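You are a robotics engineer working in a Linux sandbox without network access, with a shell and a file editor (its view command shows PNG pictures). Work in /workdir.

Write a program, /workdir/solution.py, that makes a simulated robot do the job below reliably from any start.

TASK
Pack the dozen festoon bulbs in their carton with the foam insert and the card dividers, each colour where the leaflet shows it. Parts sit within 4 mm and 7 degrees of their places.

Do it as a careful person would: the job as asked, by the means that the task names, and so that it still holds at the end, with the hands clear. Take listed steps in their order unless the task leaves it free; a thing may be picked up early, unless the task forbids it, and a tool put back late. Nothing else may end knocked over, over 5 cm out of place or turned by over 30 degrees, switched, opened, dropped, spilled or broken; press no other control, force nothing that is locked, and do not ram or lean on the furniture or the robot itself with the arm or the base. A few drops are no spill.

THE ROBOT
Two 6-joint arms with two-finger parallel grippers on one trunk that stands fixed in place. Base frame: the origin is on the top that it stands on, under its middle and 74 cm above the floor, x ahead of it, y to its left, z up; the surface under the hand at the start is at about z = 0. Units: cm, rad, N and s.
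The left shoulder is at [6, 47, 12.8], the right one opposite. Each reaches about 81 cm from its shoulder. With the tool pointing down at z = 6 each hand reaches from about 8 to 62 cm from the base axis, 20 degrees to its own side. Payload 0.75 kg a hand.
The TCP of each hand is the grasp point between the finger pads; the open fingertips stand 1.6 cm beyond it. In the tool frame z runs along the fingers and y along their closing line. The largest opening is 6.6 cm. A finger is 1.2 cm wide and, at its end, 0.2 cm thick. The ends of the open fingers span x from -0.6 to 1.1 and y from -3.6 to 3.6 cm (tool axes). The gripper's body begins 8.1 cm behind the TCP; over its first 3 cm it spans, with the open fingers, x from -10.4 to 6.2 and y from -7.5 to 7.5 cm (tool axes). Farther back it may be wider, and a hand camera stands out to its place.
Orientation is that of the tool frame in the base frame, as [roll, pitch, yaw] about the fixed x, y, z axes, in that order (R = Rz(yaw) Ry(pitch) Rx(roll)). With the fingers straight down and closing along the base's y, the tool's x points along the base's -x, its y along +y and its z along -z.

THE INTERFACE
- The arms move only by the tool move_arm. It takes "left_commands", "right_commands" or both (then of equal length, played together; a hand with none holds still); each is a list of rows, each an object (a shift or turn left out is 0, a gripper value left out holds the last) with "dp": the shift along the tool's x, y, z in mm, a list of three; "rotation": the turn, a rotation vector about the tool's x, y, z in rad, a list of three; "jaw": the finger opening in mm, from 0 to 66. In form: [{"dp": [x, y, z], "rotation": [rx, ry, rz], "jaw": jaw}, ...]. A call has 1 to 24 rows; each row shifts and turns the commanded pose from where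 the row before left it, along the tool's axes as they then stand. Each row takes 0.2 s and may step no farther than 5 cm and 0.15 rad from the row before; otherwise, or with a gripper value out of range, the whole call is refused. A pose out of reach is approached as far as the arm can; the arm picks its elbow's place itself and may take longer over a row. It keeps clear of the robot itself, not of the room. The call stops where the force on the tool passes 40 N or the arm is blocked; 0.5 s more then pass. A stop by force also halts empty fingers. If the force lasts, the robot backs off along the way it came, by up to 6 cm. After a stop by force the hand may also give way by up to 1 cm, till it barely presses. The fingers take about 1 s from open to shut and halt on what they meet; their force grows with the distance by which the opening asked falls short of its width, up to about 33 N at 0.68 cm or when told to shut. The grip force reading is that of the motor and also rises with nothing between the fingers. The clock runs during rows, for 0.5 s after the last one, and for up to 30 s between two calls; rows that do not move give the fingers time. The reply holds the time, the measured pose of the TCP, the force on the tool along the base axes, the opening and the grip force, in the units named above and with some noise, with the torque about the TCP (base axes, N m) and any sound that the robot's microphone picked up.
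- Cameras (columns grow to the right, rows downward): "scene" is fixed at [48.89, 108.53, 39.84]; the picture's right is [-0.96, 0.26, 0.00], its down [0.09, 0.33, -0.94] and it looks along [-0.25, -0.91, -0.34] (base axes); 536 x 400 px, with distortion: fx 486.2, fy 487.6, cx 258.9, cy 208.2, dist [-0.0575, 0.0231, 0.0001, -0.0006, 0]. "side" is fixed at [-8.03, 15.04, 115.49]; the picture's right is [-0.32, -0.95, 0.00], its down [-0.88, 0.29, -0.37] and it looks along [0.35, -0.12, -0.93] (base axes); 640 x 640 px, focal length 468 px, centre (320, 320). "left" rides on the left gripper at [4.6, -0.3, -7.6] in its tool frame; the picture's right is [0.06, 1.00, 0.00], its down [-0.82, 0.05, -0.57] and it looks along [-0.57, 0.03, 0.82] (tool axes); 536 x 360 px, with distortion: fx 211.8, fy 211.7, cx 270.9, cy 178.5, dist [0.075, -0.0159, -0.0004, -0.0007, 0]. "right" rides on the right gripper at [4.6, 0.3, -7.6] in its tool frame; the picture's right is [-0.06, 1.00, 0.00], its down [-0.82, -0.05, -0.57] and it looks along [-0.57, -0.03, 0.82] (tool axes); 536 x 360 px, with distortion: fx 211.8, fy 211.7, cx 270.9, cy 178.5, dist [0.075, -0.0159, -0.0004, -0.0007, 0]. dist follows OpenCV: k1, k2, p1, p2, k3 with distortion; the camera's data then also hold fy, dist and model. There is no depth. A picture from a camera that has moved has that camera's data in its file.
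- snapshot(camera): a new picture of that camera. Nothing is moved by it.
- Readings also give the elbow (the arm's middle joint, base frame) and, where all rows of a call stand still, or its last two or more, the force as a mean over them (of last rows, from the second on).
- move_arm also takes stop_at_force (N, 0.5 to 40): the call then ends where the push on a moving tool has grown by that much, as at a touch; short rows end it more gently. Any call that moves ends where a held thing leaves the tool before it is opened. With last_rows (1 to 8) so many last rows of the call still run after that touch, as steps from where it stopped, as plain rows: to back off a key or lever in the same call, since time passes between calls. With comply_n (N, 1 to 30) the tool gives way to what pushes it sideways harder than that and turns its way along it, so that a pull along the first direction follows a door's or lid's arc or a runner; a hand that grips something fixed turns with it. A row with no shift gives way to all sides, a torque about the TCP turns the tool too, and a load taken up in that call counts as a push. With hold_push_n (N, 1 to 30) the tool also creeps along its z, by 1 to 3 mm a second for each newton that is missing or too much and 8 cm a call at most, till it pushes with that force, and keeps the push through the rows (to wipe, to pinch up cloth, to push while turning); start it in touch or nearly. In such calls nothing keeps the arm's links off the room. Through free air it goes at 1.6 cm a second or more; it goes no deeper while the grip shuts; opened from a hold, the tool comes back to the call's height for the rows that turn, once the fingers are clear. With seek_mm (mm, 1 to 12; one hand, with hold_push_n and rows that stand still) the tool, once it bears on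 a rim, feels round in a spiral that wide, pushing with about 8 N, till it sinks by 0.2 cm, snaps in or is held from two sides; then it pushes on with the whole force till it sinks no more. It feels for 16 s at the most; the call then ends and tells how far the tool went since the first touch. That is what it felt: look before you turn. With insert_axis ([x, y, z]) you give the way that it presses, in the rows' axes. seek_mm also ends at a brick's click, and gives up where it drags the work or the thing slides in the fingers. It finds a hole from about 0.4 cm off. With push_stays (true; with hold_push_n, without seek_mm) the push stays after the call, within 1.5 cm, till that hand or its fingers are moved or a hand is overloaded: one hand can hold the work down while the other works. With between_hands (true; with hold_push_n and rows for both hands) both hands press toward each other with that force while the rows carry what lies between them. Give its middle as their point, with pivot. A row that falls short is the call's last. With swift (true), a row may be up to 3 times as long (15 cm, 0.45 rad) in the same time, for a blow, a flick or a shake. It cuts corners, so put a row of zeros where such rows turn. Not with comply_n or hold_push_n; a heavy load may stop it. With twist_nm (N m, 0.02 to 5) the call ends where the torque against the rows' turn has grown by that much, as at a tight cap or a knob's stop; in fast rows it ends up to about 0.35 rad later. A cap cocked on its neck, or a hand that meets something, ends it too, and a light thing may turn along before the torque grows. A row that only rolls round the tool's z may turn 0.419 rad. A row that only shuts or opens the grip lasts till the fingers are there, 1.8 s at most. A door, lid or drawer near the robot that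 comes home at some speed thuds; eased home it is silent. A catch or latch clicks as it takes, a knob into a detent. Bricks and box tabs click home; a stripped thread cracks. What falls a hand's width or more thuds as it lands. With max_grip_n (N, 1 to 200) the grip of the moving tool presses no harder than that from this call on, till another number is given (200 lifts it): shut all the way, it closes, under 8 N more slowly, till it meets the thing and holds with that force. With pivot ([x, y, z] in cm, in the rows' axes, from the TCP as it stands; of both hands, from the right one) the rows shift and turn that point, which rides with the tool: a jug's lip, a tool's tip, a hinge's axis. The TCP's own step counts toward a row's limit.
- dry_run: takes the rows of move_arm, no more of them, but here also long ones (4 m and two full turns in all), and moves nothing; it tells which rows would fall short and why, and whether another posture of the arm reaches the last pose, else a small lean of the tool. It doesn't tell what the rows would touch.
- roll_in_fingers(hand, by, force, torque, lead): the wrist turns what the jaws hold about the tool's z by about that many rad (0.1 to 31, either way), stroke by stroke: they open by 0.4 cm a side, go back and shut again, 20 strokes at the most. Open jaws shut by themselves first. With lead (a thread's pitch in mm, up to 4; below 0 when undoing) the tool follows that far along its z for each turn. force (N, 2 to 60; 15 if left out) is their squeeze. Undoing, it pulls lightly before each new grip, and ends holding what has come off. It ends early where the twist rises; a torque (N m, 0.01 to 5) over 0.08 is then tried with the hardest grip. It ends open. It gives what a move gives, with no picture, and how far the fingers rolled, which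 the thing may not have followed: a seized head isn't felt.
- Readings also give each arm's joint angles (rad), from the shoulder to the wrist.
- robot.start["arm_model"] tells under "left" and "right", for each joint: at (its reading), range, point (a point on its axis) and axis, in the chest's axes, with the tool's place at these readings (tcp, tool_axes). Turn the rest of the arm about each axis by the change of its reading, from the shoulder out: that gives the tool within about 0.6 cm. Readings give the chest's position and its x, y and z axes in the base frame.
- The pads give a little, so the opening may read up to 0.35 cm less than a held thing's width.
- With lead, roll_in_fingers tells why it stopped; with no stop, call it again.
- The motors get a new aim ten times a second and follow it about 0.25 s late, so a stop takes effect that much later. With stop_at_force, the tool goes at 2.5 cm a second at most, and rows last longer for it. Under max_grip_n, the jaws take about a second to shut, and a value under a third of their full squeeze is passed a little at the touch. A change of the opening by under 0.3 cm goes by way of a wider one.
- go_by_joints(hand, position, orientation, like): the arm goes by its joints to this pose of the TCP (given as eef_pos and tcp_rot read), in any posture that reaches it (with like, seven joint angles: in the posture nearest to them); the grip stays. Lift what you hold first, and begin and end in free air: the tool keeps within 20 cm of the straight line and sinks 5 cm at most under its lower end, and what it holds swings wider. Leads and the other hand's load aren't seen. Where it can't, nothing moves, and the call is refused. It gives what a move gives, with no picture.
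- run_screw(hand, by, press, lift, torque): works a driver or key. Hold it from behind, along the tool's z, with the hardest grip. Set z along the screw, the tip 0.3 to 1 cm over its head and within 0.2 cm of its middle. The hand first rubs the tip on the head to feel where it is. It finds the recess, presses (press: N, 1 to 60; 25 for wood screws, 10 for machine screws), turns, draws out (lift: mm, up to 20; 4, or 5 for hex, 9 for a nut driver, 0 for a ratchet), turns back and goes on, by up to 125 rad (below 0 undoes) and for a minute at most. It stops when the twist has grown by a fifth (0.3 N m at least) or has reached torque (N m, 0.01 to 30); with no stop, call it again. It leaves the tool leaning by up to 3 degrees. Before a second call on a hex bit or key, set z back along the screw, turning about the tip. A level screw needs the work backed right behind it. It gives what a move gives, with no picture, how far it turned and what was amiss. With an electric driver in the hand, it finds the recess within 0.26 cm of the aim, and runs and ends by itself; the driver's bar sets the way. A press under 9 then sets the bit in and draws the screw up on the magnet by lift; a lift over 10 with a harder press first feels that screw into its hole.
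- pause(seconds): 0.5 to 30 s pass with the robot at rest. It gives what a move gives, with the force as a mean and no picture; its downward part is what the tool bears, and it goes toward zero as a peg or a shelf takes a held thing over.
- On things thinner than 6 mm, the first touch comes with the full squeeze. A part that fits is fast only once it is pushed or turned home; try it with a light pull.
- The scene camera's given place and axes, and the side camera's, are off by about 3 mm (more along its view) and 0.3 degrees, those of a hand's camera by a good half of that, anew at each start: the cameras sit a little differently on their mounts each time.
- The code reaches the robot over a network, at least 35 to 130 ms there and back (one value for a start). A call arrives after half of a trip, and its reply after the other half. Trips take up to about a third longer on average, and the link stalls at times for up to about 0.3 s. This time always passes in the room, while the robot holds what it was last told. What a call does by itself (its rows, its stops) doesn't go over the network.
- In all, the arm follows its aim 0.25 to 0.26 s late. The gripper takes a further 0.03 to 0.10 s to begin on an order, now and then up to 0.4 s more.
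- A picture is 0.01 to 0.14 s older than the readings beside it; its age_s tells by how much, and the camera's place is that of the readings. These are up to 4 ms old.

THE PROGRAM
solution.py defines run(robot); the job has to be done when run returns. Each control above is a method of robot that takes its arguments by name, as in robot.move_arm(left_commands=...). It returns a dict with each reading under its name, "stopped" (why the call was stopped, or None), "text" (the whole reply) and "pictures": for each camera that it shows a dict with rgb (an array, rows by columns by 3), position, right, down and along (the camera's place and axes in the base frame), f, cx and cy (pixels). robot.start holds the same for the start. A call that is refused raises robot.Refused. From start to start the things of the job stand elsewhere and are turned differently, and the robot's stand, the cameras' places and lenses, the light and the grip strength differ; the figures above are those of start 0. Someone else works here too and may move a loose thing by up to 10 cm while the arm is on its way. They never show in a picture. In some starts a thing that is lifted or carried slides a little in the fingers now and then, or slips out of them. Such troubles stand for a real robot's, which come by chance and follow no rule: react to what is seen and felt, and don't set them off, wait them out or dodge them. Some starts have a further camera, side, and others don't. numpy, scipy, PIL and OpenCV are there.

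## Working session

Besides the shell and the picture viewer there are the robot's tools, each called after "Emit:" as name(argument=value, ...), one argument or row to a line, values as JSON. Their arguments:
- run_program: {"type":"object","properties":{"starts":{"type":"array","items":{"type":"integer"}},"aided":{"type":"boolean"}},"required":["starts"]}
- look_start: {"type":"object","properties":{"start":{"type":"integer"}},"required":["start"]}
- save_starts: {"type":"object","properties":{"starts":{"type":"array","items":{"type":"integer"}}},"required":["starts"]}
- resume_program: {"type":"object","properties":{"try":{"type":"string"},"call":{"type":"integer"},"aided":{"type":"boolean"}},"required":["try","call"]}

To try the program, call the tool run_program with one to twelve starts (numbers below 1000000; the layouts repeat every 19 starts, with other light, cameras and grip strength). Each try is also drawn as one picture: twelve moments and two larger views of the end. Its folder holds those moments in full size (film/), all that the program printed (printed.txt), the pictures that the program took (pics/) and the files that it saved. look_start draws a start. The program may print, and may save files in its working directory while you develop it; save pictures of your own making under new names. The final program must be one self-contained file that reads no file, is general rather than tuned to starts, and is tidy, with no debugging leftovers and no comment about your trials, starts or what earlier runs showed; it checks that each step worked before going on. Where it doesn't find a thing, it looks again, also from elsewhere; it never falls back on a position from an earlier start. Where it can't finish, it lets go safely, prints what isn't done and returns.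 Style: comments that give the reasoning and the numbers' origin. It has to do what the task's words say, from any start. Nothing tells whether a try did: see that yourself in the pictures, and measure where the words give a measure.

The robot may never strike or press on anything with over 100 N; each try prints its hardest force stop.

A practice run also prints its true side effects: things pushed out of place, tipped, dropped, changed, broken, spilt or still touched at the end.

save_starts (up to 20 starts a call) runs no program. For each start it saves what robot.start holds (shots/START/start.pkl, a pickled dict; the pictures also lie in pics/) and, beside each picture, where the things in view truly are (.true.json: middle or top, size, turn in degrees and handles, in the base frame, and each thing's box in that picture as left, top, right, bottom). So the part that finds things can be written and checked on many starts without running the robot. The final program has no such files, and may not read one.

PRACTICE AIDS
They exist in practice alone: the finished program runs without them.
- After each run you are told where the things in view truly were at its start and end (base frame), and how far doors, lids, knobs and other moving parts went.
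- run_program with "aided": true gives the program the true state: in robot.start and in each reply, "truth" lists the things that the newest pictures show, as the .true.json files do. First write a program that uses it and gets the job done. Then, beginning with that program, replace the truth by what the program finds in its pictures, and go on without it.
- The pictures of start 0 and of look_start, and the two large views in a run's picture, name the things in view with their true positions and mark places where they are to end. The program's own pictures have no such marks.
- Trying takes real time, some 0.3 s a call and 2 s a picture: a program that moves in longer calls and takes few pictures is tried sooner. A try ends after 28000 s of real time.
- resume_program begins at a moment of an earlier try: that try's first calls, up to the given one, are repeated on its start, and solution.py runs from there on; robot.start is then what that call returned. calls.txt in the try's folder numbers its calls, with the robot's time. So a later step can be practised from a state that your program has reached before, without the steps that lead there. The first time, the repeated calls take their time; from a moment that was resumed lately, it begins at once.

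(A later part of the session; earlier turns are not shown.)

```bash
cd /workdir && cat src/50_scene.py src/55_ways.py
```

```text
# ---------------------------------------------------------------------------
# Finding and following things
# ---------------------------------------------------------------------------


FIXED = (0,) * 6
FOUND = 0.42  # a model in the right place meets half of its edges or more, one in a wrong place a third


def flat(shift, turn):
    """Doubts about a thing that lies on the table."""
    return [shift, shift, 0.02, 0.001, 0.001, turn]


class Scene:
    def __init__(self, robot):
        self.robot, self.belief, self.things = robot, Belief(), []
        self.left, self.right = self.arms = [Arm(robot, name, self.belief) for name in ("left", "right")]
        self.left.other, self.right.other = self.right, self.left
        self.cameras = {name: Thing(self.belief, name, None, None, View(picture).told, [0.3, 0.3, 0.6] + [0.006] * 3)
                        for name, picture in robot.start["pictures"].items() if name in ("scene", "side")}
        self.casts = {name: colour_cast(picture["rgb"]) for name, picture in robot.start["pictures"].items()}
        self.fixed = sorted(self.cameras, reverse=True)
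        self.cameras.update(left=self.left.camera, right=self.right.camera)
        self.feet = self.add("robot", robot_base_shape([arm.shoulder for arm in self.arms]))
        self.bench = self.add("bench", furniture_shape())
        self.carton = self.add("carton", carton_shape(), self.bench)
        self.tray = self.add("tray", tray_shape(), self.bench, np.eye(4), flat(0.2, 0.008))
        self.rack = Thing(self.belief, "rack", None, self.bench, np.eye(4), flat(0.2, 0.008))
        self.cards = [self.add("long divider" if k < 2 else "short divider", card_shape(LONG if k < 2 else SHORT),
                               self.rack, frame([0, y, RACK_FLOOR]), [0.1, 0.04, 0.02, 0.03, 0.001, 0.004])
                      for k, y in enumerate(RACK_Y)]
        self.leaflet = self.add("leaflet", leaflet_shape(), self.bench, frame([30, 0, 0]))
        self.foam = Thing(self.belief, "foam insert", foam_shape())

    def add(self, *description):
        self.things.append(Thing(self.belief, *description))
        return self.things[-1]

    def picture(self, name, taken=None):
        view = View((taken or self.robot.snapshot(camera=name))["pictures"][name], self.casts[name])
        view.camera = self.cameras[name]
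        if view.camera.parent:
            view.camera.parent.fingers.shape.blot_out(view, inv(view.camera.pose()) @ view.camera.parent.pose())
        return view

    def fit(self, views, things):
        """Correct the belief by these things' edges. Gives, for each thing that is in view, the
        share of its edges that was met. One that does not count as FOUND is left out of the fit."""
        everything = self.things + [arm.fingers for arm in self.arms]
        things, shares = list(things), {}

        def shape_in(view, thing):
            if thing.parent is view.camera.parent and thing not in self.things or thing in things:
                # The own fingers tell how the camera sits on its hand.
                return thing.shape.seen_from((inv(thing.pose()) @ view.camera.pose())[:3, 3])
            return thing.shape.as_cover()

        def poses_at(state):
            cameras = inv([view.camera.pose(state) for view in views])
            return cameras[:, None] @ np.array([thing.pose(state) for thing in everything])

        for view in views:  # lens and light shift the edges a little, and differently in each picture
            self.belief.doubt(view.camera.slot, [0.005] * 3 + [0.0003] * 3)
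        while things:
            sights = [(view, [shape_in(view, thing) for thing in everything]) for view in views]
            mean, cov, tally = align(sights, poses_at, self.belief.mean, self.belief.cov)
            tally = {thing: tally[:, everything.index(thing)].sum(0) for thing in things}
            shares.update({thing: met / count for thing, (met, count) in tally.items() if count >= 8})
            things = [thing for thing, (met, count) in tally.items() if met >= FOUND * count]
            if len(things) == len(tally):
                self.belief.mean, self.belief.cov = mean, cov
                break
        return shares

    def best_of(self, trials):
        """Run each trial from the same belief, and keep the outcome of the one that scores best.
        A later one has to be clearly better; none is run after a score of 0.8."""
        before, best = (self.belief.mean, self.belief.cov), (-1,)
        for trial in trials:
            self.belief.mean, self.belief.cov = (array.copy() for array in before)
            score = trial()
            if score > best[0] + 0.07:
                best = score, self.belief.mean, self.belief.cov
            if score > 0.8:
                break
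        score, self.belief.mean, self.belief.cov = best
        return score

    def landmarks(self, *more):
        return [thing for thing in dict.fromkeys([self.carton, self.tray, self.foam, *self.cards, *more])
                if thing in self.things]

    def refit(self, views, part, doubts, about=np.eye(4)):
        """Fit a part that may have moved by any of the doubts, in the axes `about` of its own frame.
        Gives the share of its edges that was met."""
        moves = np.array([six_of(about @ small_move(step) @ inv(about)) for step in 1e-4 * np.eye(6)]).T / 1e-4
        shares = []

        def trial(sigmas):
            self.belief.cov[part.slot, part.slot] += (moves * sigmas) @ (moves * sigmas).T
            shares.append(self.fit(views, self.landmarks(part)))
            return shares[-1].get(part, 0)

        before = self.belief.mean.copy(), self.belief.cov.copy()
        share = self.best_of(functools.partial(trial, sigmas) for sigmas in doubts)
        if len(views) > 1 and part is not self.carton and shares[0].get(self.carton, 1) < 0.55:
            # The carton is loose in its nest: a finger can push it, or lift it onto the nest's rim.
            self.belief.mean, self.belief.cov = before
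            self.refit(views, self.carton, [FIXED, flat(0.4, 0.02), [0.5, 0.5, 0.6, 0.05, 0.05, 0.03]])
            share = self.best_of(functools.partial(trial, sigmas) for sigmas in doubts)
        return share

    def spot_bench(self, views):
        """Put the carton and the racked dividers where their outline covers the most brown."""
        solid = Shape()
        solid.box(-CARTON_OUT + 2 * Z, CARTON_OUT + RIM * Z)
        solid.box([-SHORT[0], RACK_Y[0], 2], [SHORT[0], RACK_Y[-1], 5])
        probes = []
        for view in views:
            pixels = np.mgrid[4:view.free.shape[1]:7, 4:view.free.shape[0]:7].reshape(2, -1).T
            pixels = pixels[view.shows(pixels)]
            camera = view.camera.pose()
            probes.append((camera[:3, 3], apply(camera, 300 * view.rays(pixels)), cardness(sample(view.rgb, pixels)) - 0.5))

        def cover(place):
            return sum(brown[solid.hides(eye - place, ends - place)].sum() for eye, ends, brown in probes)

        best = max(itertools.product(range(18, 52, 3), range(-24, 25, 3), [0]), key=cover)
        best = max(best + np.mgrid[-2:3, -2:3, :1].reshape(3, -1).T, key=cover)
        self.bench.put(None, frame(best), [1.5, 1.5, 0, 0, 0, 0.05])

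    def spot_foam(self, views):
        """Put the foam where its top's edges match best in these pictures, laid flat on its plane."""
        cell = 0.25
        ground = np.mgrid[5:75:cell, 5:85:cell, FOAM[2]:FOAM[2] + 1][..., 0].transpose(1, 2, 0)
        slopes = 0
        for view in views:
            points = apply(inv(view.camera.pose()), ground)
            pixels = view.project(points)
            light = cv2.GaussianBlur(np.log(sample(view.rgb, pixels).min(2) + 30), (0, 0), 1)
            slope = np.stack(np.gradient(light), -1) * (view.shows(pixels) & (points[..., 2] > 1))[..., None]
            slopes = slopes + np.float32(cv2.GaussianBlur(slope / (norm(slope, axis=2, keepdims=True) + 0.03), (0, 0), 1.2))
        edges = foam_shape().edges
        half, found = int(16 / cell), []
        for yaw in np.arange(60) * np.pi / 60:
            axes = rot(Z * yaw)
            pattern = np.zeros((2 * half + 1, 2 * half + 1, 2), np.float32)
            spots = np.int32(np.round(edges[:, :3] @ axes[:2].T / cell)) + half
            np.add.at(pattern, tuple(spots.T), -edges[:, 6:9] @ axes[:2].T / len(edges))
            match = cv2.matchTemplate(slopes, pattern, cv2.TM_CCORR)
            row, column = np.unravel_index(match.argmax(), match.shape)
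            found.append((match.max(), frame(ground[row + half, column + half] * [1, 1, 0], axes)))
        if self.foam not in self.things:
            self.things.append(self.foam)
        self.foam.put(None, max(found, key=lambda pair: pair[0])[1], flat(0.8, 0.05))

    def spot_leaflet(self, views):
        """Put the leaflet where it is brightest inside its rim, compared with outside."""
        rim = self.leaflet.shape.edges[::10]
        probes = np.array([rim[:, :3] + way * rim[:, 6:9] for way in (-0.8, 0.8, 2)])
        lean = rot(-Y * np.pi / 3)
        poses = self.bench.pose() @ np.array([frame([x, y, 0.5], rot(Z * yaw) @ lean) for x, y, yaw in itertools.product(
            range(12, 25), range(-14, 18), np.linspace(-0.2, 0.2, 9))])
        contrast = 0
        for view in views:
            seen = inv(view.camera.pose()) @ poses
            pixels = view.project(probes @ seen[:, None, :3, :3].swapaxes(2, 3) + seen[:, None, None, :3, 3])
            light = np.log(sample(view.rgb.min(2), pixels) + 20)
            step = np.tanh(4 * (light[:, 0] - light[:, 1:].max(1)))
            contrast = contrast + ((step - 0.2) * view.shows(pixels).all(1)).sum(1)
        self.leaflet.put(self.bench, poses[contrast.argmax()], [0.6] * 3 + [0.025] * 3)
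        # The sheet is no precise part, so nothing else is corrected by it.
        kept = self.belief.mean.copy(), self.belief.cov.copy()
        share = self.fit(views, [self.leaflet]).get(self.leaflet, 0)
        found = inv(self.bench.pose()) @ self.leaflet.pose()
        self.belief.mean, self.belief.cov = kept
        self.leaflet.put(self.bench, self.bench.pose() @ found, FIXED)
        return share

    def sees(self, view, points, size, camera=None, spare=()):
        """Which balls of this size round these points the camera sees, from its place or another."""
        camera = view.camera.pose() if camera is None else camera
        seen = apply(inv(camera), points)
        around = seen[:, None] + size * np.array([X, -X, Y, -Y])
        clear = view.shows(view.project(around)).all(1) & (seen[:, 2] > 3)
        for thing in self.things:
            if thing not in spare:
                back = inv(thing.pose())
                clear &= ~thing.shape.hides(apply(back, camera[:3, 3]), apply(back, points))
        return clear

    def colours_at(self, view, points):
        pixels = view.project(apply(inv(view.camera.pose()), points))
        return glassness(sample(view.rgb, pixels)) * view.shows(pixels)[..., None]

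    def read_chart(self, view):
        """The colours in the leaflet's view from above, far row first, or None."""
        dots = np.array([[row, column, 0] for row in (1, 0, -1) for column in (1.5, 0.5, -0.5, -1.5)]) * CHART_PITCH
        shifts = np.mgrid[-2:2.1:0.2, -2:2.1:0.2, :1].reshape(3, -1).T
        spots = CHART + shifts[:, None, None] + dots[:, None] + 0.45 * np.array([X, -X, Y, -Y])
        shown = self.colours_at(view, apply(self.leaflet.pose(), spots)).mean(2)
        shown = shown[shown.max(2).sum(1).argmax()]
        return shown.argmax(1).tolist() if shown.max(1).min() > 0.7 else None

    @property
    def bulbs(self):
        return [thing for thing in self.things if isinstance(thing.shape, BulbShape)]

    def loose_bulbs(self):
        return [bulb for bulb in self.bulbs if bulb.parent is self.bench]

    def in_carton(self, point):
        return (abs(apply(inv(self.carton.pose()), point)) < CARTON_OUT)[:2].all()

    def neck_match(self, view, bulb, ups):
        """For each direction of the bulb's axis: the area (cm2) of its glass that would then lie on
        its colour in the picture, less the area that would not."""
        eye, centre = view.camera.pose()[:3, 3], bulb.pose()[:3, 3]
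        points = centre + np.mgrid[-4:4.1:0.2, -4:4.1:0.2, :1].reshape(3, -1).T @ turn_onto(Z, centre - eye).T
        points = points[self.sees(view, points, 0, spare=[bulb, self.bench])]
        rays = unit(points - eye)

        def covered(ways, radius):
            balls = centre - eye - np.reshape(ways, (-1, 1, 1)) * ups
            return ((balls * balls).sum(2, keepdims=True) - (balls @ rays.T) ** 2 < radius ** 2).any(0)

        cap_in_front = covered([4.2], 1.3) & (ups @ (centre - eye) > 0)[:, None]
        glass = (covered([0], GLOBE) | covered([1.6, 2.2], 1.42)) & ~cap_in_front
        return 0.2 ** 2 * glass @ (2 * self.colours_at(view, points)[:, bulb.shape.colour] - 1)

    def spot_bulbs(self, view):
        """Bring the list of loose bulbs up to date with a picture from a hand."""
        camera, bench = view.camera.pose(), self.bench.pose()
        for bulb in self.loose_bulbs():
            probes = bulb.pose()[:3, 3] + np.r_[np.eye(3), -np.eye(3)]
            if (self.sees(view, probes, 0.5, spare=[bulb]).all()
                    and self.colours_at(view, probes)[:, bulb.shape.colour].mean() < 0.25):
                self.forget(bulb)
        for colour, ray, angle in find_globes(view):
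            way = GLOBE / np.sin(angle)
            centre, ray = apply(camera, ray * way), camera[:3, :3] @ ray
            if way > 42 or not 0.5 < centre[2] < (11.5 if self.in_carton(centre) else 8) or apply(inv(bench), centre)[1] > 45:
                continue
            # The way to a globe is far less sure than its direction, above all if it is half hidden.
            offs = {bulb: bulb.pose()[:3, 3] - centre for bulb in self.bulbs if bulb.shape.colour == colour}
            near = [bulb for bulb, off in offs.items()
                    if norm(off) < 4.4 or bulb.parent is not self.bench and norm(np.cross(off, ray)) < 2.5]
            bulb = min(near, key=lambda bulb: norm(offs[bulb]), default=None)
            if bulb is None:
                bulb = self.add(COLOURS[colour] + " bulb", BulbShape(colour), self.bench)
            elif bulb.parent is not self.bench or way > bulb.seen_from and norm(np.cross(offs[bulb], ray)) < 1:
                continue
            lies = centre[2] < 3.9  # halfway between a lying and a standing bulb's height
            height = np.clip(GLOBE if lies else STEM + 0.1, centre[2] - way ** 2 / 800, centre[2] + way ** 2 / 800)
            bulb.seen_from, centre = way, centre + ray * (height - centre[2]) / ray[2]
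            bulb.put(self.bench, frame(centre), FIXED)
            if lies:
                axes = np.array([rot(Z * yaw) @ rot(Y * LYING) for yaw in np.arange(120) * np.pi / 60])
                match = cv2.blur(np.tile(self.neck_match(view, bulb, axes[:, :, 2]), 3), (1, 5))[120:240]
                bulb.put(self.bench, frame(centre, axes[match.argmax()]), FIXED)

    def forget(self, part):
        """It is no longer known where the part is."""
        part.put(None, np.eye(4), FIXED)
        self.things = [thing for thing in self.things if thing is not part]

    # Room to move

    def clearance(self, arm, spare=(), stops=(), floor=-np.inf):
        """A function that gives, for joints and an opening, the least gap between the arm, with
        what it holds, and everything but the spared things. The other arm counts where it is and
        at its coming stops."""
        others = [(thing.shape, inv(thing.pose())) for thing in self.things if thing not in (*spare, arm.held)]
        partner = np.vstack([arm.other.balls(joints) for joints in (arm.other.joints, *stops)])
        load = arm.held.shape.skin() if arm.held else np.zeros((0, 4))
        in_hand = inv(arm.pose()) @ arm.held.pose() if arm.held else np.eye(4)

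        def gap(joints, opening=None):
            carried = np.c_[apply(arm.pose(None, joints) @ in_hand, load[:, :3]), load[:, 3]]
            balls = np.r_[arm.balls(joints, opening), carried]
            gaps = [(shape.distance(apply(back, balls[:, :3])) - balls[:, 3]).min() for shape, back in others]
            gaps.append((balls[:, 2] - balls[:, 3]).min() - floor)
            pairs = [(balls[13:], balls[:5])] + [(balls, partner)] * (arm.other not in spare)
            return min(gaps + [(cdist(a[:, :3], b[:, :3]) - a[:, 3:] - b[:, 3]).min() - 1.5 for a, b in pairs])

        return gap

    def travel(self, arm, pose):
        """Take the tool to a pose by the shortest way that keeps clear of everything, and above
        the bulbs' height, since someone may have moved one."""
        gap, ends = self.clearance(arm, floor=STEM + GLOBE), [arm.joints, arm.solve(pose)]
        tight = [(arm.pose(None, joints)[:3, 3], gap(joints)) for joints in ends]
        nodes = list(ends)
        for joints, pull, height in itertools.product(np.linspace(*ends, 5), (0, 0.4, 1), (0, 5, 11, 18)):
            drawn_in = joints + pull * (arm.home - joints) * [0, 1, 1, 1, 1, 0]
            nodes += [arm.inverse(raised(arm.forward(drawn_in)[0], height))]
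        nodes += [np.r_[arm.home[:5], joints[5]] for joints in ends]
        nodes = np.array(ends + [joints for joints in nodes[2:] if arm.allows(joints)])

        @functools.lru_cache(None)
        def free(a, b):
            # 2.5 cm of room, except close to an end that has less.
            for joints in np.linspace(nodes[a], nodes[b], int(abs(nodes[b] - nodes[a]).max() / 0.03) + 3)[1:]:
                place = arm.pose(None, joints)[:3, 3]
                if gap(joints) < min(2.5, *(least - 0.3 + 0.2 * norm(place - end) for end, least in tight)):
                    return False
            return True

        lengths = cdist(nodes, nodes, w=[1, 1, 1, 0.3, 0.3, 0.1]) + 0.1
        while True:
            previous, route = dijkstra(lengths, indices=0, return_predecessors=True)[1], [1]
            if previous[1] < 0:
                raise Trouble(f"the {arm.name} arm finds no free way")
            while route[0]:
                route.insert(0, previous[route[0]])
            blocked = next((leg for leg in zip(route, route[1:]) if not free(*leg)), None)
            if not blocked:
                break
            lengths[blocked] = np.inf
        for node in route[1:]:
            arm.swing(nodes[node])

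    def viewpoints(self, arm, target, options, stops=()):
        """The free poses from which the hand's camera sees the target past its fingers.
        An option is a heading, a lean and a distance."""
        gap = self.clearance(arm, stops=stops, floor=STEM + GLOBE)
        for heading, lean, distance in options:
            axes = tool_axes(heading, lean)
            pose = frame(target - axes @ (arm.mount[:3, 3] + distance * rot(-0.22 * Y) @ Z), axes)
            joints = arm.solve(pose)
            if arm.allows(joints) and gap(joints) > 3:
                yield pose
```

```bash
cd /workdir && cat src/60_hands.py
```

```text
# ---------------------------------------------------------------------------
# Taking a part, lowering it into its place and letting go
# ---------------------------------------------------------------------------

OPEN = 6.6
CARRY = RIM + 2  # the height of a carried part's lowest point


def grip_at(point, axes, reach):
    """The tool's pose when this point lies between the pads, `reach` behind the fingertips."""
    return frame(point, axes) @ frame([-PAD_X, 0, reach - TIP_Z])


def backed(pose, way):
    return pose @ frame(-way * Z)


def fingertips(opening):
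    return np.array([[PAD_X, side * opening / 2, TIP_Z] for side in (-1, 1)])


class Hands(Scene):
    def __init__(self, robot):
        super().__init__(robot)
        self.site = Thing(self.belief, "site")  # where the held part is to end

    def workable(self, arm, gap, poses, opening):
        """The least gap at these poses; below 0 also if one is out of reach."""
        least = np.inf
        for joints in map(arm.solve, poses):
            least = min(least, gap(joints, opening) if arm.allows(joints) else -9)
            if least < -0.5:
                break
        return least

    def watch(self, worker, heading, poses):
        """Put the idle hand where its camera looks into the carton, clear of the other hand's poses.
        A hand's own camera sees a card only edge on, and a bulb nearly from above."""
        arm, stops = worker.other, [worker.solve(pose) for pose in poses]
        headings = np.sign(worker.shoulder[1]) * (heading + np.array([0, 0.2, -0.2, 0.4, 0.7]))
        options = [(heading, lean, way) for way in (34, 39, 46) for heading in headings for lean in (0.85, 0.7)]
        pose = next(self.viewpoints(arm, apply(self.bench.pose(), 7 * Z), options, stops), arm.pose(None, arm.home))
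        if norm(arm.miss(pose, [0 * Z, 9 * X])) > 2:
            self.travel(arm, pose)

    def take(self, arm, part, grip, opening, depth, doubts):
        """Grip a part, whose near side lies `depth` behind the fingertips, and lift it.
        It is looked at again at each stop, as someone may move it."""
        self.travel(arm, arm.leant(backed(part.pose() @ grip, 10)))
        for way in (depth + 0.8, 0, 0):
            view = self.picture(arm.name)
            if way and part in self.bulbs:
                self.spot_bulbs(view)
            if part not in self.things or self.refit([view], part, [doubts]) < (0.7 if part is self.foam else FOUND):
                self.forget(part)
                raise Trouble(f"the {part.name} is not where it was")
            if way and self.workable(arm, self.clearance(arm, [part]), [part.pose() @ grip], opening) < -0.3:
                raise Trouble(f"there is no room to grip the {part.name}")
            arm.steer(arm.leant(backed(part.pose() @ grip, way)), fingertips(opening), 0.2 if way else 0.11)
            if way:
                arm.jaws(opening)
        # Glass and foam are held firmly enough by well under the full 33 N.
        arm.jaws(0, 14 if part in self.bulbs else 20)
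        part.put(arm, part.pose(), FIXED)
        arm.held = part
        self.check_hold(arm)
        self.refit([self.picture(arm.name)], part, [[0.07, 0.1, 0.07, 0.02, 0.005, 0.015]], inv(part.pose()) @ arm.pose())
        self.rise(arm)
        self.check_hold(arm)

    def check_hold(self, arm):
        # The pads give: a card reads 0.2, the foam 3.4 and a globe 4.3.
        part = arm.held
        if not 0.8 * part.shape.thickness - 0.16 < arm.opening < part.shape.thickness + 0.6:
            arm.held = None
            self.forget(part)
            raise Trouble(f"the {part.name} is not between the fingers")

    def rise(self, arm):
        """Straight up, slowly at first, until the held part or the fingers are above the carton."""
        lowest = apply(arm.held.pose(), arm.held.shape.feet) if arm.held else apply(arm.pose(), fingertips(arm.opening)) - 3 * Z
        start, way = arm.pose(), CARRY + 0.3 - lowest[:, 2].min()
        for height, pace in ((min(way - 1, 4), 1), (way, 1.8)):
            if height > 0.5:
                arm.slide(arm.leant(raised(start, height)), pace, free=height == way)

    def track(self, arm, alone=False):
        """Look at the held part, which may have slid or turned between the pads."""
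        self.check_hold(arm)
        part, views = arm.held, [self.picture(hand.name) for hand in ([arm] if alone else [arm, arm.other])]
        doubts = [[0.02, 0.01, 0.02, 0.003, 0.004, 0.003], [0.4, 0.02, 0.6, 0.02, 0.1, 0.02]]
        return self.refit(views, part, doubts, inv(part.pose()) @ arm.pose() @ frame([PAD_X, 0, 0.6]))

    def aim(self, arm, height, twist=FIXED):
        """The tool's pose that holds the part at this height above its site, moved by the twist."""
        return raised(self.site.pose() @ small_move(twist), height) @ inv(arm.held.pose()) @ arm.pose()

    def hold(self, arm, height, tolerance, twist=FIXED):
        feet = apply(inv(arm.pose()) @ arm.held.pose(), arm.held.shape.feet)
        arm.steer(self.aim(arm, height, twist), feet, tolerance)

    def sink(self, arm, pose):
        """Go down in short steps, and stop where the hand stays 0.5 cm behind: it then presses
        with about 12 N. Tells whether it got there."""
        start = arm.pose()
        change = six_of(inv(start) @ pose)
        count = int(norm(change[:3]) / 0.65) + 1
        for share in np.arange(1, count + 1) / count:
            step = start @ small_move(share * change)
            arm.slide(step, free=False)
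            if arm.pose()[2, 3] - step[2, 3] > 0.5:
                arm.slide(raised(arm.pose(), -0.1), free=False)
                return False
        return True

    def proud(self, part):
        """By how much the part's highest foot is above its site."""
        return apply(inv(self.site.pose()) @ part.pose(), part.shape.feet)[:, 2].max() - part.shape.feet[0][2]

    def let_go(self, arm, opening):
        part, arm.held = arm.held, None
        part.put(self.bench, self.site.pose(), FIXED)
        arm.jaws(opening)
        self.rise(arm)
        arm.jaws(OPEN)

    def check_seat(self, part, doubts, play):
        """Look whether the part is on its site; from then on it counts as part of the carton."""
        part.put(self.bench, self.site.pose(), FIXED)
        if self.refit([self.picture(arm.name) for arm in self.arms], part, doubts) < FOUND:
            self.forget(part)
            raise Trouble(f"the {part.name} is not to be seen in its place")
        off = inv(self.site.pose()) @ part.pose()
        if self.proud(part) > 0.35 or norm(off[:2, 3]) > play or norm(six_of(off)[3:]) > 0.1:
            raise Trouble(f"the {part.name} is not home")
        part.parent = self.carton

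    def recover(self):
        """After a step that failed, bring both hands into free air with what they still hold."""
        for arm in self.arms:
            if arm.held:
                arm.send([STILL] * 5)  # empty fingers need a second to shut
                with contextlib.suppress(Trouble):
                    self.check_hold(arm)
            if not arm.held and arm.opening < OPEN - 0.5:
                arm.jaws(arm.opening + 0.5)
            self.rise(arm)
            if not arm.held and arm.opening < OPEN - 0.2:
                arm.jaws(OPEN)

    def persist(self, step, *details, tries=6):
        """Repeat a step until it tells that its part is in place."""
        for _ in range(tries):
            try:
                self.recover()
                if step(*details):
                    return
            except Trouble as trouble:
                print(f"Trying again: {trouble}.")
        raise Trouble(f"no success in {tries} tries")
```

```bash
cd /workdir && cat src/70_job.py
```

```text
# ---------------------------------------------------------------------------
# The job, in the leaflet's order
# ---------------------------------------------------------------------------

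FOAM_TOP = FLOOR + FOAM[2]
DIVIDER_TOP = FOAM_TOP + SHORT[2]


def globe_grip(centre, heading, lean, roll):
    return grip_at(centre, tool_axes(heading, lean) @ rot(X * roll), 1.0)


class Job(Hands):
    def find_bench(self):
        """Find the carton with its rack, tray and leaflet, and calibrate both arms on them."""
        views = [self.picture(name, self.robot.start) for name in self.fixed + ["left", "right"]]
        self.spot_bench(views)
        fresh = self.belief.mean.copy(), self.belief.cov.copy()

        def trial(order):
            for view in order:
                self.fit([view], self.landmarks())
            shares = self.fit(order, self.landmarks())
            return np.mean([shares.get(thing, 0) for thing in self.landmarks() + [self.carton] * 4]) - 0.1

        for heading, way in ((0.9, 38), (0.6, 42), (1.3, 42)):
            for arm in self.arms:
                side = np.sign(arm.shoulder[1])
                options = itertools.product([-side * heading], (0.55, 0.7, 0.85), (way, way + 6))
                for pose in itertools.islice(self.viewpoints(arm, apply(self.bench.pose(), 9 * side * Y), options), 1):
                    self.travel(arm, pose)
            views = [self.picture(name) for name in self.fixed + ["left", "right"]]
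            self.spot_bench(views)
            if self.best_of(functools.partial(trial, views[k:] + views[:k]) for k in (-1, -2, 0)) > 0.5:
                self.spot_leaflet(views)
                return
            self.belief.mean, self.belief.cov = (array.copy() for array in fresh)
        raise Trouble("the carton was not found")

    def find_chart(self):
        """Read the colours off the leaflet until two views agree, since a bulb may stand before it."""
        arm, readings = self.right, []
        options = [(heading, lean, way) for way in (27, 33) for lean in (0.3, 0.1, 0.5) for heading in (0.7, 0.2, 1.1)]
        for pose in self.viewpoints(arm, apply(self.leaflet.pose(), CHART), options):
            self.travel(arm, pose)
            view = self.picture(arm.name)
            self.fit([view], self.landmarks())
            self.spot_bulbs(view)
            chart = self.read_chart(view)
            if chart in readings:
                return chart
            if chart:
                readings.append(chart)
            else:
                self.spot_leaflet([view] + [self.picture(name) for name in self.fixed + ["left"]])
        raise Trouble("the leaflet could not be read")

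    def choose(self, arm, part, grips, goals, opening):
        """The first of the grips (in the part's frame), and a goal for it, that the arm can make."""
        gap = self.clearance(arm, (part, arm.other))
        for room, grip, goal in itertools.product((0.5, 0.05), grips, goals):
            poses = [raised(pose, height) @ grip for pose in (part.pose(), goal) for height in (0, CARRY - pose[2, 3])]
            if self.workable(arm, gap, poses, opening) > room:
                return grip, goal, poses
        return None

    # The foam

    def find_foam(self):
        arm, bench = self.left, self.bench.pose()
        views = [self.picture(name) for name in self.fixed]
        for search in (None, [5, 48, 0], [-5, 60, 0], [20, 40, 0]):
            self.spot_foam(views)
            target = self.foam.pose()[:3, 3] if search is None else apply(bench, search)
            options = itertools.product((0, -0.6, 0.6), (0.1, 0.3, -0.2, 0.5), [30 if search is None else 38])
            for pose in itertools.islice(self.viewpoints(arm, target, options), 1):
                self.travel(arm, pose)
            view = self.picture(arm.name)
            for evidence in (views, [view]):
                self.spot_foam(evidence)
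                if self.fit([view], self.landmarks()).get(self.foam, 0) > 0.75:
                    return
            views = [self.picture(name) for name in self.fixed]
        self.forget(self.foam)
        raise Trouble("the foam insert was not found")

    def pack_foam(self):
        arm, foam = self.left, self.foam
        if not arm.held:
            if foam not in self.things:
                self.find_foam()
            grips = [grip_at([a * PITCH, b * PITCH, FOAM[2]], tool_axes(heading), 1.1)
                     for b in (0, -1, 1) for a in (0, -1, 1) for heading in (-np.pi / 2, np.pi / 2)]
            goals = [self.bench.pose() @ frame(FLOOR * Z, rot(Z * turn)) for turn in (-np.pi / 2, np.pi / 2)]
            plan = self.choose(arm, foam, grips, goals, 4.8)
            if not plan:
                raise Trouble("the foam insert is out of reach")
            self.site.put(self.carton, plan[1], FIXED)
            self.watch(arm, 1.3, plan[2])
            self.take(arm, foam, plan[0], 5.5, 1.1, flat(0.1, 0.01))
        # It has only 0.19 cm of play to each wall. So it goes in tilted: one corner enters well
        # inside, then moves out to its two walls, which leaves nearly twice the play for the rest.
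        a, b, _ = np.sign(apply(inv(self.site.pose()), arm.shoulder))
        corner, tilt, rim = np.array([a, b, 0, 0, 0, 0]), np.array([0, 0, 0, -0.07 * b, 0.052 * a, 0]), RIM - FLOOR
        self.travel(arm, self.aim(arm, rim + 2.2, tilt - 0.3 * corner))
        self.track(arm)
        self.hold(arm, rim + 0.65, 0.2, tilt - 0.3 * corner)
        self.track(arm)
        self.hold(arm, rim + 0.55, 0.12, tilt + 0.08 * corner)
        through = self.sink(arm, self.aim(arm, rim - 0.7, tilt + 0.1 * corner)) and self.sink(arm, self.aim(arm, rim - 2))
        self.track(arm)
        if not through or self.proud(foam) > rim - 0.8:
            raise Trouble("the foam insert caught on the carton's rim")
        self.sink(arm, self.aim(arm, 0))
        self.let_go(arm, 4.8)
        self.check_seat(foam, [flat(0.12, 0.008), [0.15, 0.15, 0.8, 0.06, 0.06, 0.01]], 0.4)
        return True

    # The dividers

    def slot(self, index):
        """Where a divider belongs: two long ones in the foam's grooves, three short ones across them."""
        middle = self.bench.pose() @ frame((inv(self.bench.pose()) @ self.foam.pose())[:3, 3] * X)
        if index < 2:
            return middle @ frame([(0.5 - index) * PITCH, 0, FOAM_TOP - GROOVE_DEPTH], rot(-Z * np.pi / 2))
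        return middle @ frame([0, (index - 3) * PITCH, FOAM_TOP])

    def take_card(self, index):
        """The left hand cannot always reach the farthest slot. It then leaves the card in the
        nearest one, and the right hand takes it on from there."""
        card, long = self.cards[index], index < 2
        if card not in self.things:
            raise Trouble(f"the {card.name} was lost")
        # The fingers go between the slots, where there is room for them in the carton.
        tops = [[-a * PITCH, 0, LONG[2]] for a in (0.5, 1.5)] if long else [SHORT * Z]
        grips = [grip_at(top, tool_axes(0, lean), 2.0) for top in tops for lean in (0.3, 0.45, 0.55)]
        in_carton = norm((inv(self.bench.pose()) @ card.pose())[:2, 3]) < CARTON_IN[1]
        for arm, slot in [(self.left, index), (self.right, index)] + [(self.left, 4)] * (not long and not in_carton):
            plan = self.choose(arm, card, grips, [self.slot(slot)], 1.6)
            if plan:
                self.site.put(self.carton, plan[1], FIXED)
                self.watch(arm, 0.8 if long else 1.3, plan[2])
                self.take(arm, card, plan[0], 1.6, 2.0, [0.05, 0.02, 0, 0.01, 0, 0])
                return arm
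        raise Trouble(f"the {card.name} is out of reach")

    def pack_card(self, index):
        card = self.cards[index]
        arm = card.parent if card.parent in self.arms else self.take_card(index)
        seat = (inv(self.bench.pose()) @ self.site.pose())[2, 3]
        mouth = (FOAM_TOP if index < 2 else DIVIDER_TOP) - seat
        # Askew by 0.25 rad, its ends pass the rim with 0.45 cm or more to spare, instead of 0.19.
        askew = max(([0, 0, 0, 0, 0, turn] for turn in (-0.25, 0.25)), key=lambda twist: arm.solve(self.aim(arm, 0, twist))[2])
        self.travel(arm, self.aim(arm, CARRY - seat, askew))
        self.track(arm)
        self.hold(arm, RIM + 0.6 - seat, 0.2, askew)
        if not self.sink(arm, self.aim(arm, max(mouth + 0.65, RIM - 2 - seat), askew)):
            raise Trouble(f"the {card.name} caught on the carton's rim")
        self.hold(arm, mouth + 0.65, 0.2)
        self.track(arm)
        self.hold(arm, mouth + 0.35, 0.1)
        self.sink(arm, self.aim(arm, 0))
        self.track(arm)
        if self.proud(card) > 0.6 * mouth:
            raise Trouble(f"the {card.name} did not enter its slot")
        self.let_go(arm, 1.6)
        for part in [self.foam] + self.cards[:index]:  # they may have been pushed about within their play
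            self.belief.doubt(part.slot, [0.04, 0.04, 0, 0, 0, 0.002])
        self.check_seat(card, [[0.12, 0.08, 0.02, 0.02, 0.001, 0.006], [0.2, 0.2, 0.8, 0.05, 0.06, 0.01]], 0.45)
        return norm(self.site.pose()[:3, 3] - self.slot(index)[:3, 3]) < 1

    # The bulbs

    def survey(self, wanted):
        """Look round with the right hand until loose bulbs of all these colours are known."""
        arm, bench = self.right, self.bench.pose()

        def missing():
            return Counter(wanted) - Counter(bulb.shape.colour for bulb in self.loose_bulbs())

        def covered(camera):
            return self.sees(view, unseen, 2, camera) & (norm(unseen - camera[:3, 3], axis=1) < 37)

        if not missing():
            return
        self.travel(self.left, self.left.pose(None, self.left.home))
        unseen = apply(bench, np.mgrid[-36:WALL_AHEAD:3, WALL_RIGHT + 3:28:3, 4:5].reshape(3, -1).T)
        unseen = np.r_[unseen, unseen]  # each place gets two chances
        gap = self.clearance(arm)
        poses = [bench @ frame([x, y, 22], tool_axes(heading, lean)) for x, y, heading, lean in itertools.product(
            range(-24, 25, 8), range(-44, 9, 13), (-0.8, 0, 1.57), (0, 0.35))]
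        poses = [pose for pose in poses if self.workable(arm, gap, [pose], OPEN) > 3]
        for _ in range(16):
            view = self.picture(arm.name)
            self.fit([view], self.landmarks())
            self.spot_bulbs(view)
            if not missing():
                return
            seen = np.flatnonzero(covered(view.camera.pose()))
            unseen = np.delete(unseen, seen[np.unique(unseen[seen], axis=0, return_index=True)[1]], axis=0)
            self.travel(arm, poses.pop(np.argmax([covered(pose @ arm.mount).sum() for pose in poses])))

    def strain(self, arm, pose):
        """A small penalty for a twisted wrist, in cm of room."""
        return abs(arm.solve(pose)) @ [0, 0, 0, 0.15, 0, 0.05]

    def bulb_grips(self, arm, bulb, tilts, opening):
        """Grips round the globe, for all headings and these leans and rolls, each with its merit."""
        gap, place = self.clearance(arm, (bulb, arm.other)), bulb.pose()
        for heading, (lean, roll) in itertools.product(np.arange(24) * np.pi / 12, tilts):
            pose = globe_grip(place[:3, 3], heading, lean, roll)
            cap = -place[:3, 2] @ pose[:3, :3]
            if abs(cap[1]) < 0.33 and cap[2] > 0.1:  # the pads stay off the neck
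                stops = (arm.leant(stop) for stop in (backed(pose, 3), raised(pose, 4)))
                room = self.workable(arm, gap, itertools.chain([pose], stops), opening)
                # Leant by 0.35 rad to the bulb, the hand's camera sees the cap past the globe.
                if room > 0.15:
                    yield min(room, 1.2) - self.strain(arm, pose) - abs(cap[0] - 0.35) - 2 * abs(cap[1]), bulb, inv(place) @ pose

    def turned_for_cell(self, arm, grip, cell):
        """The bulb's pose in its cell, or None, and how far above that the fingers have to let go.
        They fit beside it only along a diagonal, and only until the cap is about 1 cm in its hole."""
        in_cell = [bulb for bulb in self.bulbs if norm((bulb.pose()[:3, 3] - apply(self.foam.pose(), cell))[:2]) < 3]
        gap, options = self.clearance(arm, (*in_cell, self.foam, arm.other)), [(np.inf, None, np.inf)]
        for diagonal in np.arange(1, 8, 2) * np.pi / 4:
            goal = self.foam.pose() @ frame(cell, rot(Z * (diagonal - np.arctan2(grip[1, 1], grip[0, 1]))))
            for height in (3.3, 1.9, 1.75, 1.6, 1.45):
                if self.workable(arm, gap, [raised(goal, height) @ grip], 4.9) < 0:
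                    break
                if height < 2:
                    options.append((height + self.strain(arm, goal @ grip), goal, height))
        return min(options, key=lambda option: option[0])[1:]

    def turned_for_table(self, arm, bulb, grip):
        """A pose in which the bulb can be stood on a free place that the right hand reaches well, or None."""
        gap, bench = self.clearance(arm, (bulb, arm.other)), self.bench.pose()
        spots = apply(bench, np.mgrid[-24:WALL_AHEAD - 8:3, WALL_RIGHT + 10:10:3, 1:2].reshape(3, -1).T)
        free = np.min([thing.shape.distance(apply(inv(thing.pose()), spots))
                       for thing in self.things if thing not in (self.bench, bulb)], axis=0)
        merit = np.minimum(free, 9) - 0.2 * abs(norm((spots - self.right.shoulder)[:, :2], axis=1) - 38)
        for spot in spots[free > 4.5][np.argsort(-merit[free > 4.5])][:60:2]:
            goals = [frame(spot + (STEM - 1) * Z, bench[:3, :3] @ rot(Z * turn)) for turn in np.arange(12) * np.pi / 6]
            for goal in sorted(goals, key=lambda goal: self.strain(arm, goal @ grip)):
                if self.workable(arm, gap, [raised(goal, height) @ grip for height in (2, CARRY)], OPEN) > 1.9 \
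                        and arm.allows(arm.solve(goal @ grip)):
                    return goal
        return None

    def take_bulb(self, colour, cell):
        """Take the handiest bulb of this colour. One that lies, or that cannot be gripped as its
        cell needs it, is bound for a free place on the table first."""
        bulbs = [bulb for bulb in self.loose_bulbs() if bulb.shape.colour == colour]
        standing = [bulb for bulb in bulbs if bulb.pose()[2, 2] > 0.97]
        plain = list(itertools.product((0.2, 0.35, 0.5, 0.65), [0]))
        rolled = list(itertools.product((-0.2, 0.05, 0.2, 0.35, 0.5), (0, -0.1, 0.1, -0.2, 0.2)))
        any_way = list(itertools.product(np.arange(-0.9, 0.91, 0.15), (0, -0.15, 0.15, -0.3, 0.3)))
        for arm, tilts, drop in ((self.right, plain, 1.65), (self.right, rolled, 2), (self.right, any_way, 0), (self.left, any_way, 0)):
            if drop:
                tilts = [tilt for tilt in tilts if self.turned_for_cell(arm, globe_grip(0 * Z, 0, *tilt), cell)[1] < drop]
            options = [option for bulb in (standing if drop else bulbs) for option in self.bulb_grips(arm, bulb, tilts, 5.5)]
            for _, bulb, grip in sorted(options, key=lambda option: -option[0])[:8]:
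                goal = self.turned_for_cell(arm, grip, cell)[0] if drop else self.turned_for_table(arm, bulb, grip)
                if goal is not None:
                    self.site.put(self.foam if drop else self.bench, goal, FIXED)
                    self.watch(arm, 1.0, [raised(pose, height) @ grip for pose in (bulb.pose(), goal) for height in (0, 10)])
                    self.take(arm, bulb, grip, 5.5, 3.2, [0.3] * 3 + [0 if bulb in standing else 0.08] * 2 + [0])
                    return arm
        raise Trouble(f"no {COLOURS[colour]} bulb is within reach")

    def stand_bulb(self, arm):
        bulb = arm.held
        goal = self.turned_for_table(arm, bulb, inv(bulb.pose()) @ arm.pose())
        if goal is None:
            raise Trouble(f"there is no place to put down the {bulb.name}")
        self.site.put(self.bench, goal, FIXED)
        self.travel(arm, self.aim(arm, CARRY))
        self.hold(arm, 1.2, 0.3)
        self.track(arm)
        self.hold(arm, 0.6, 0.2)
        self.sink(arm, self.aim(arm, -0.1))
        self.let_go(arm, OPEN)

    def pack_bulb(self, colours, cell):
        """Put a bulb of the first of the colours that are still wanted into this cell."""
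        arm = next((arm for arm in self.arms if arm.held), None)
        if not arm:
            self.survey(colours)
            arm = self.take_bulb(colours[0], cell)
        bulb = arm.held
        goal, height = self.turned_for_cell(arm, inv(bulb.pose()) @ arm.pose(), cell)
        if goal is None or self.site.parent is self.bench:
            self.stand_bulb(arm)
            return False
        self.site.put(self.foam, goal, FIXED)
        self.travel(arm, arm.leant(self.aim(arm, CARRY - FLOOR)))
        self.track(arm)
        self.hold(arm, FOAM[2] + 0.7, 0.25)
        self.track(arm, alone=True)
        self.hold(arm, FOAM[2] + 0.3, 0.08)
        self.sink(arm, self.aim(arm, height))
        self.track(arm, alone=True)
        if self.proud(bulb) > FOAM[2] - 0.25 or angle_between(bulb.pose()[:3, 2], self.site.pose()[:3, 2]) > 0.15:
            raise Trouble(f"the {bulb.name} did not enter its hole")
        self.let_go(arm, 4.9)  # it slides down the rest of the hole
        self.check_seat(bulb, [[0.2, 0.2, 0.1, 0, 0, 0], [0.5, 0.5, 1.5, 0, 0, 0]], 0.7)
        bulb.put(self.carton, bulb.pose(), FIXED)
        return True

    def steps(self, chart):
        """What there is to do, each with the method that does it and its details."""
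        yield "the foam insert", self.pack_foam
        for index, card in enumerate(self.cards):
            yield f"a {card.name}", self.pack_card, index
        for index, (row, column) in enumerate(itertools.product((1, 0, -1), (1.5, 0.5, -0.5, -1.5))):
            side = np.sign((inv(self.bench.pose()) @ self.foam.pose())[1, 0])  # the foam may lie either way round
            yield f"a {COLOURS[chart[index]]} bulb", self.pack_bulb, chart[index:], [side * column * PITCH, -side * row * PITCH, STEM]


def run(robot):
    job = Job(robot)
    job.find_bench()
    for what, *step in job.steps(job.find_chart()):
        try:
            job.persist(*step)
        except Trouble as trouble:
            print(f"Not packed: {what}: {trouble}.")
            if "bulb" not in what or job.right.held:
                break
    job.recover()
    for arm in job.arms:
        job.travel(arm, arm.pose(None, arm.home))
```

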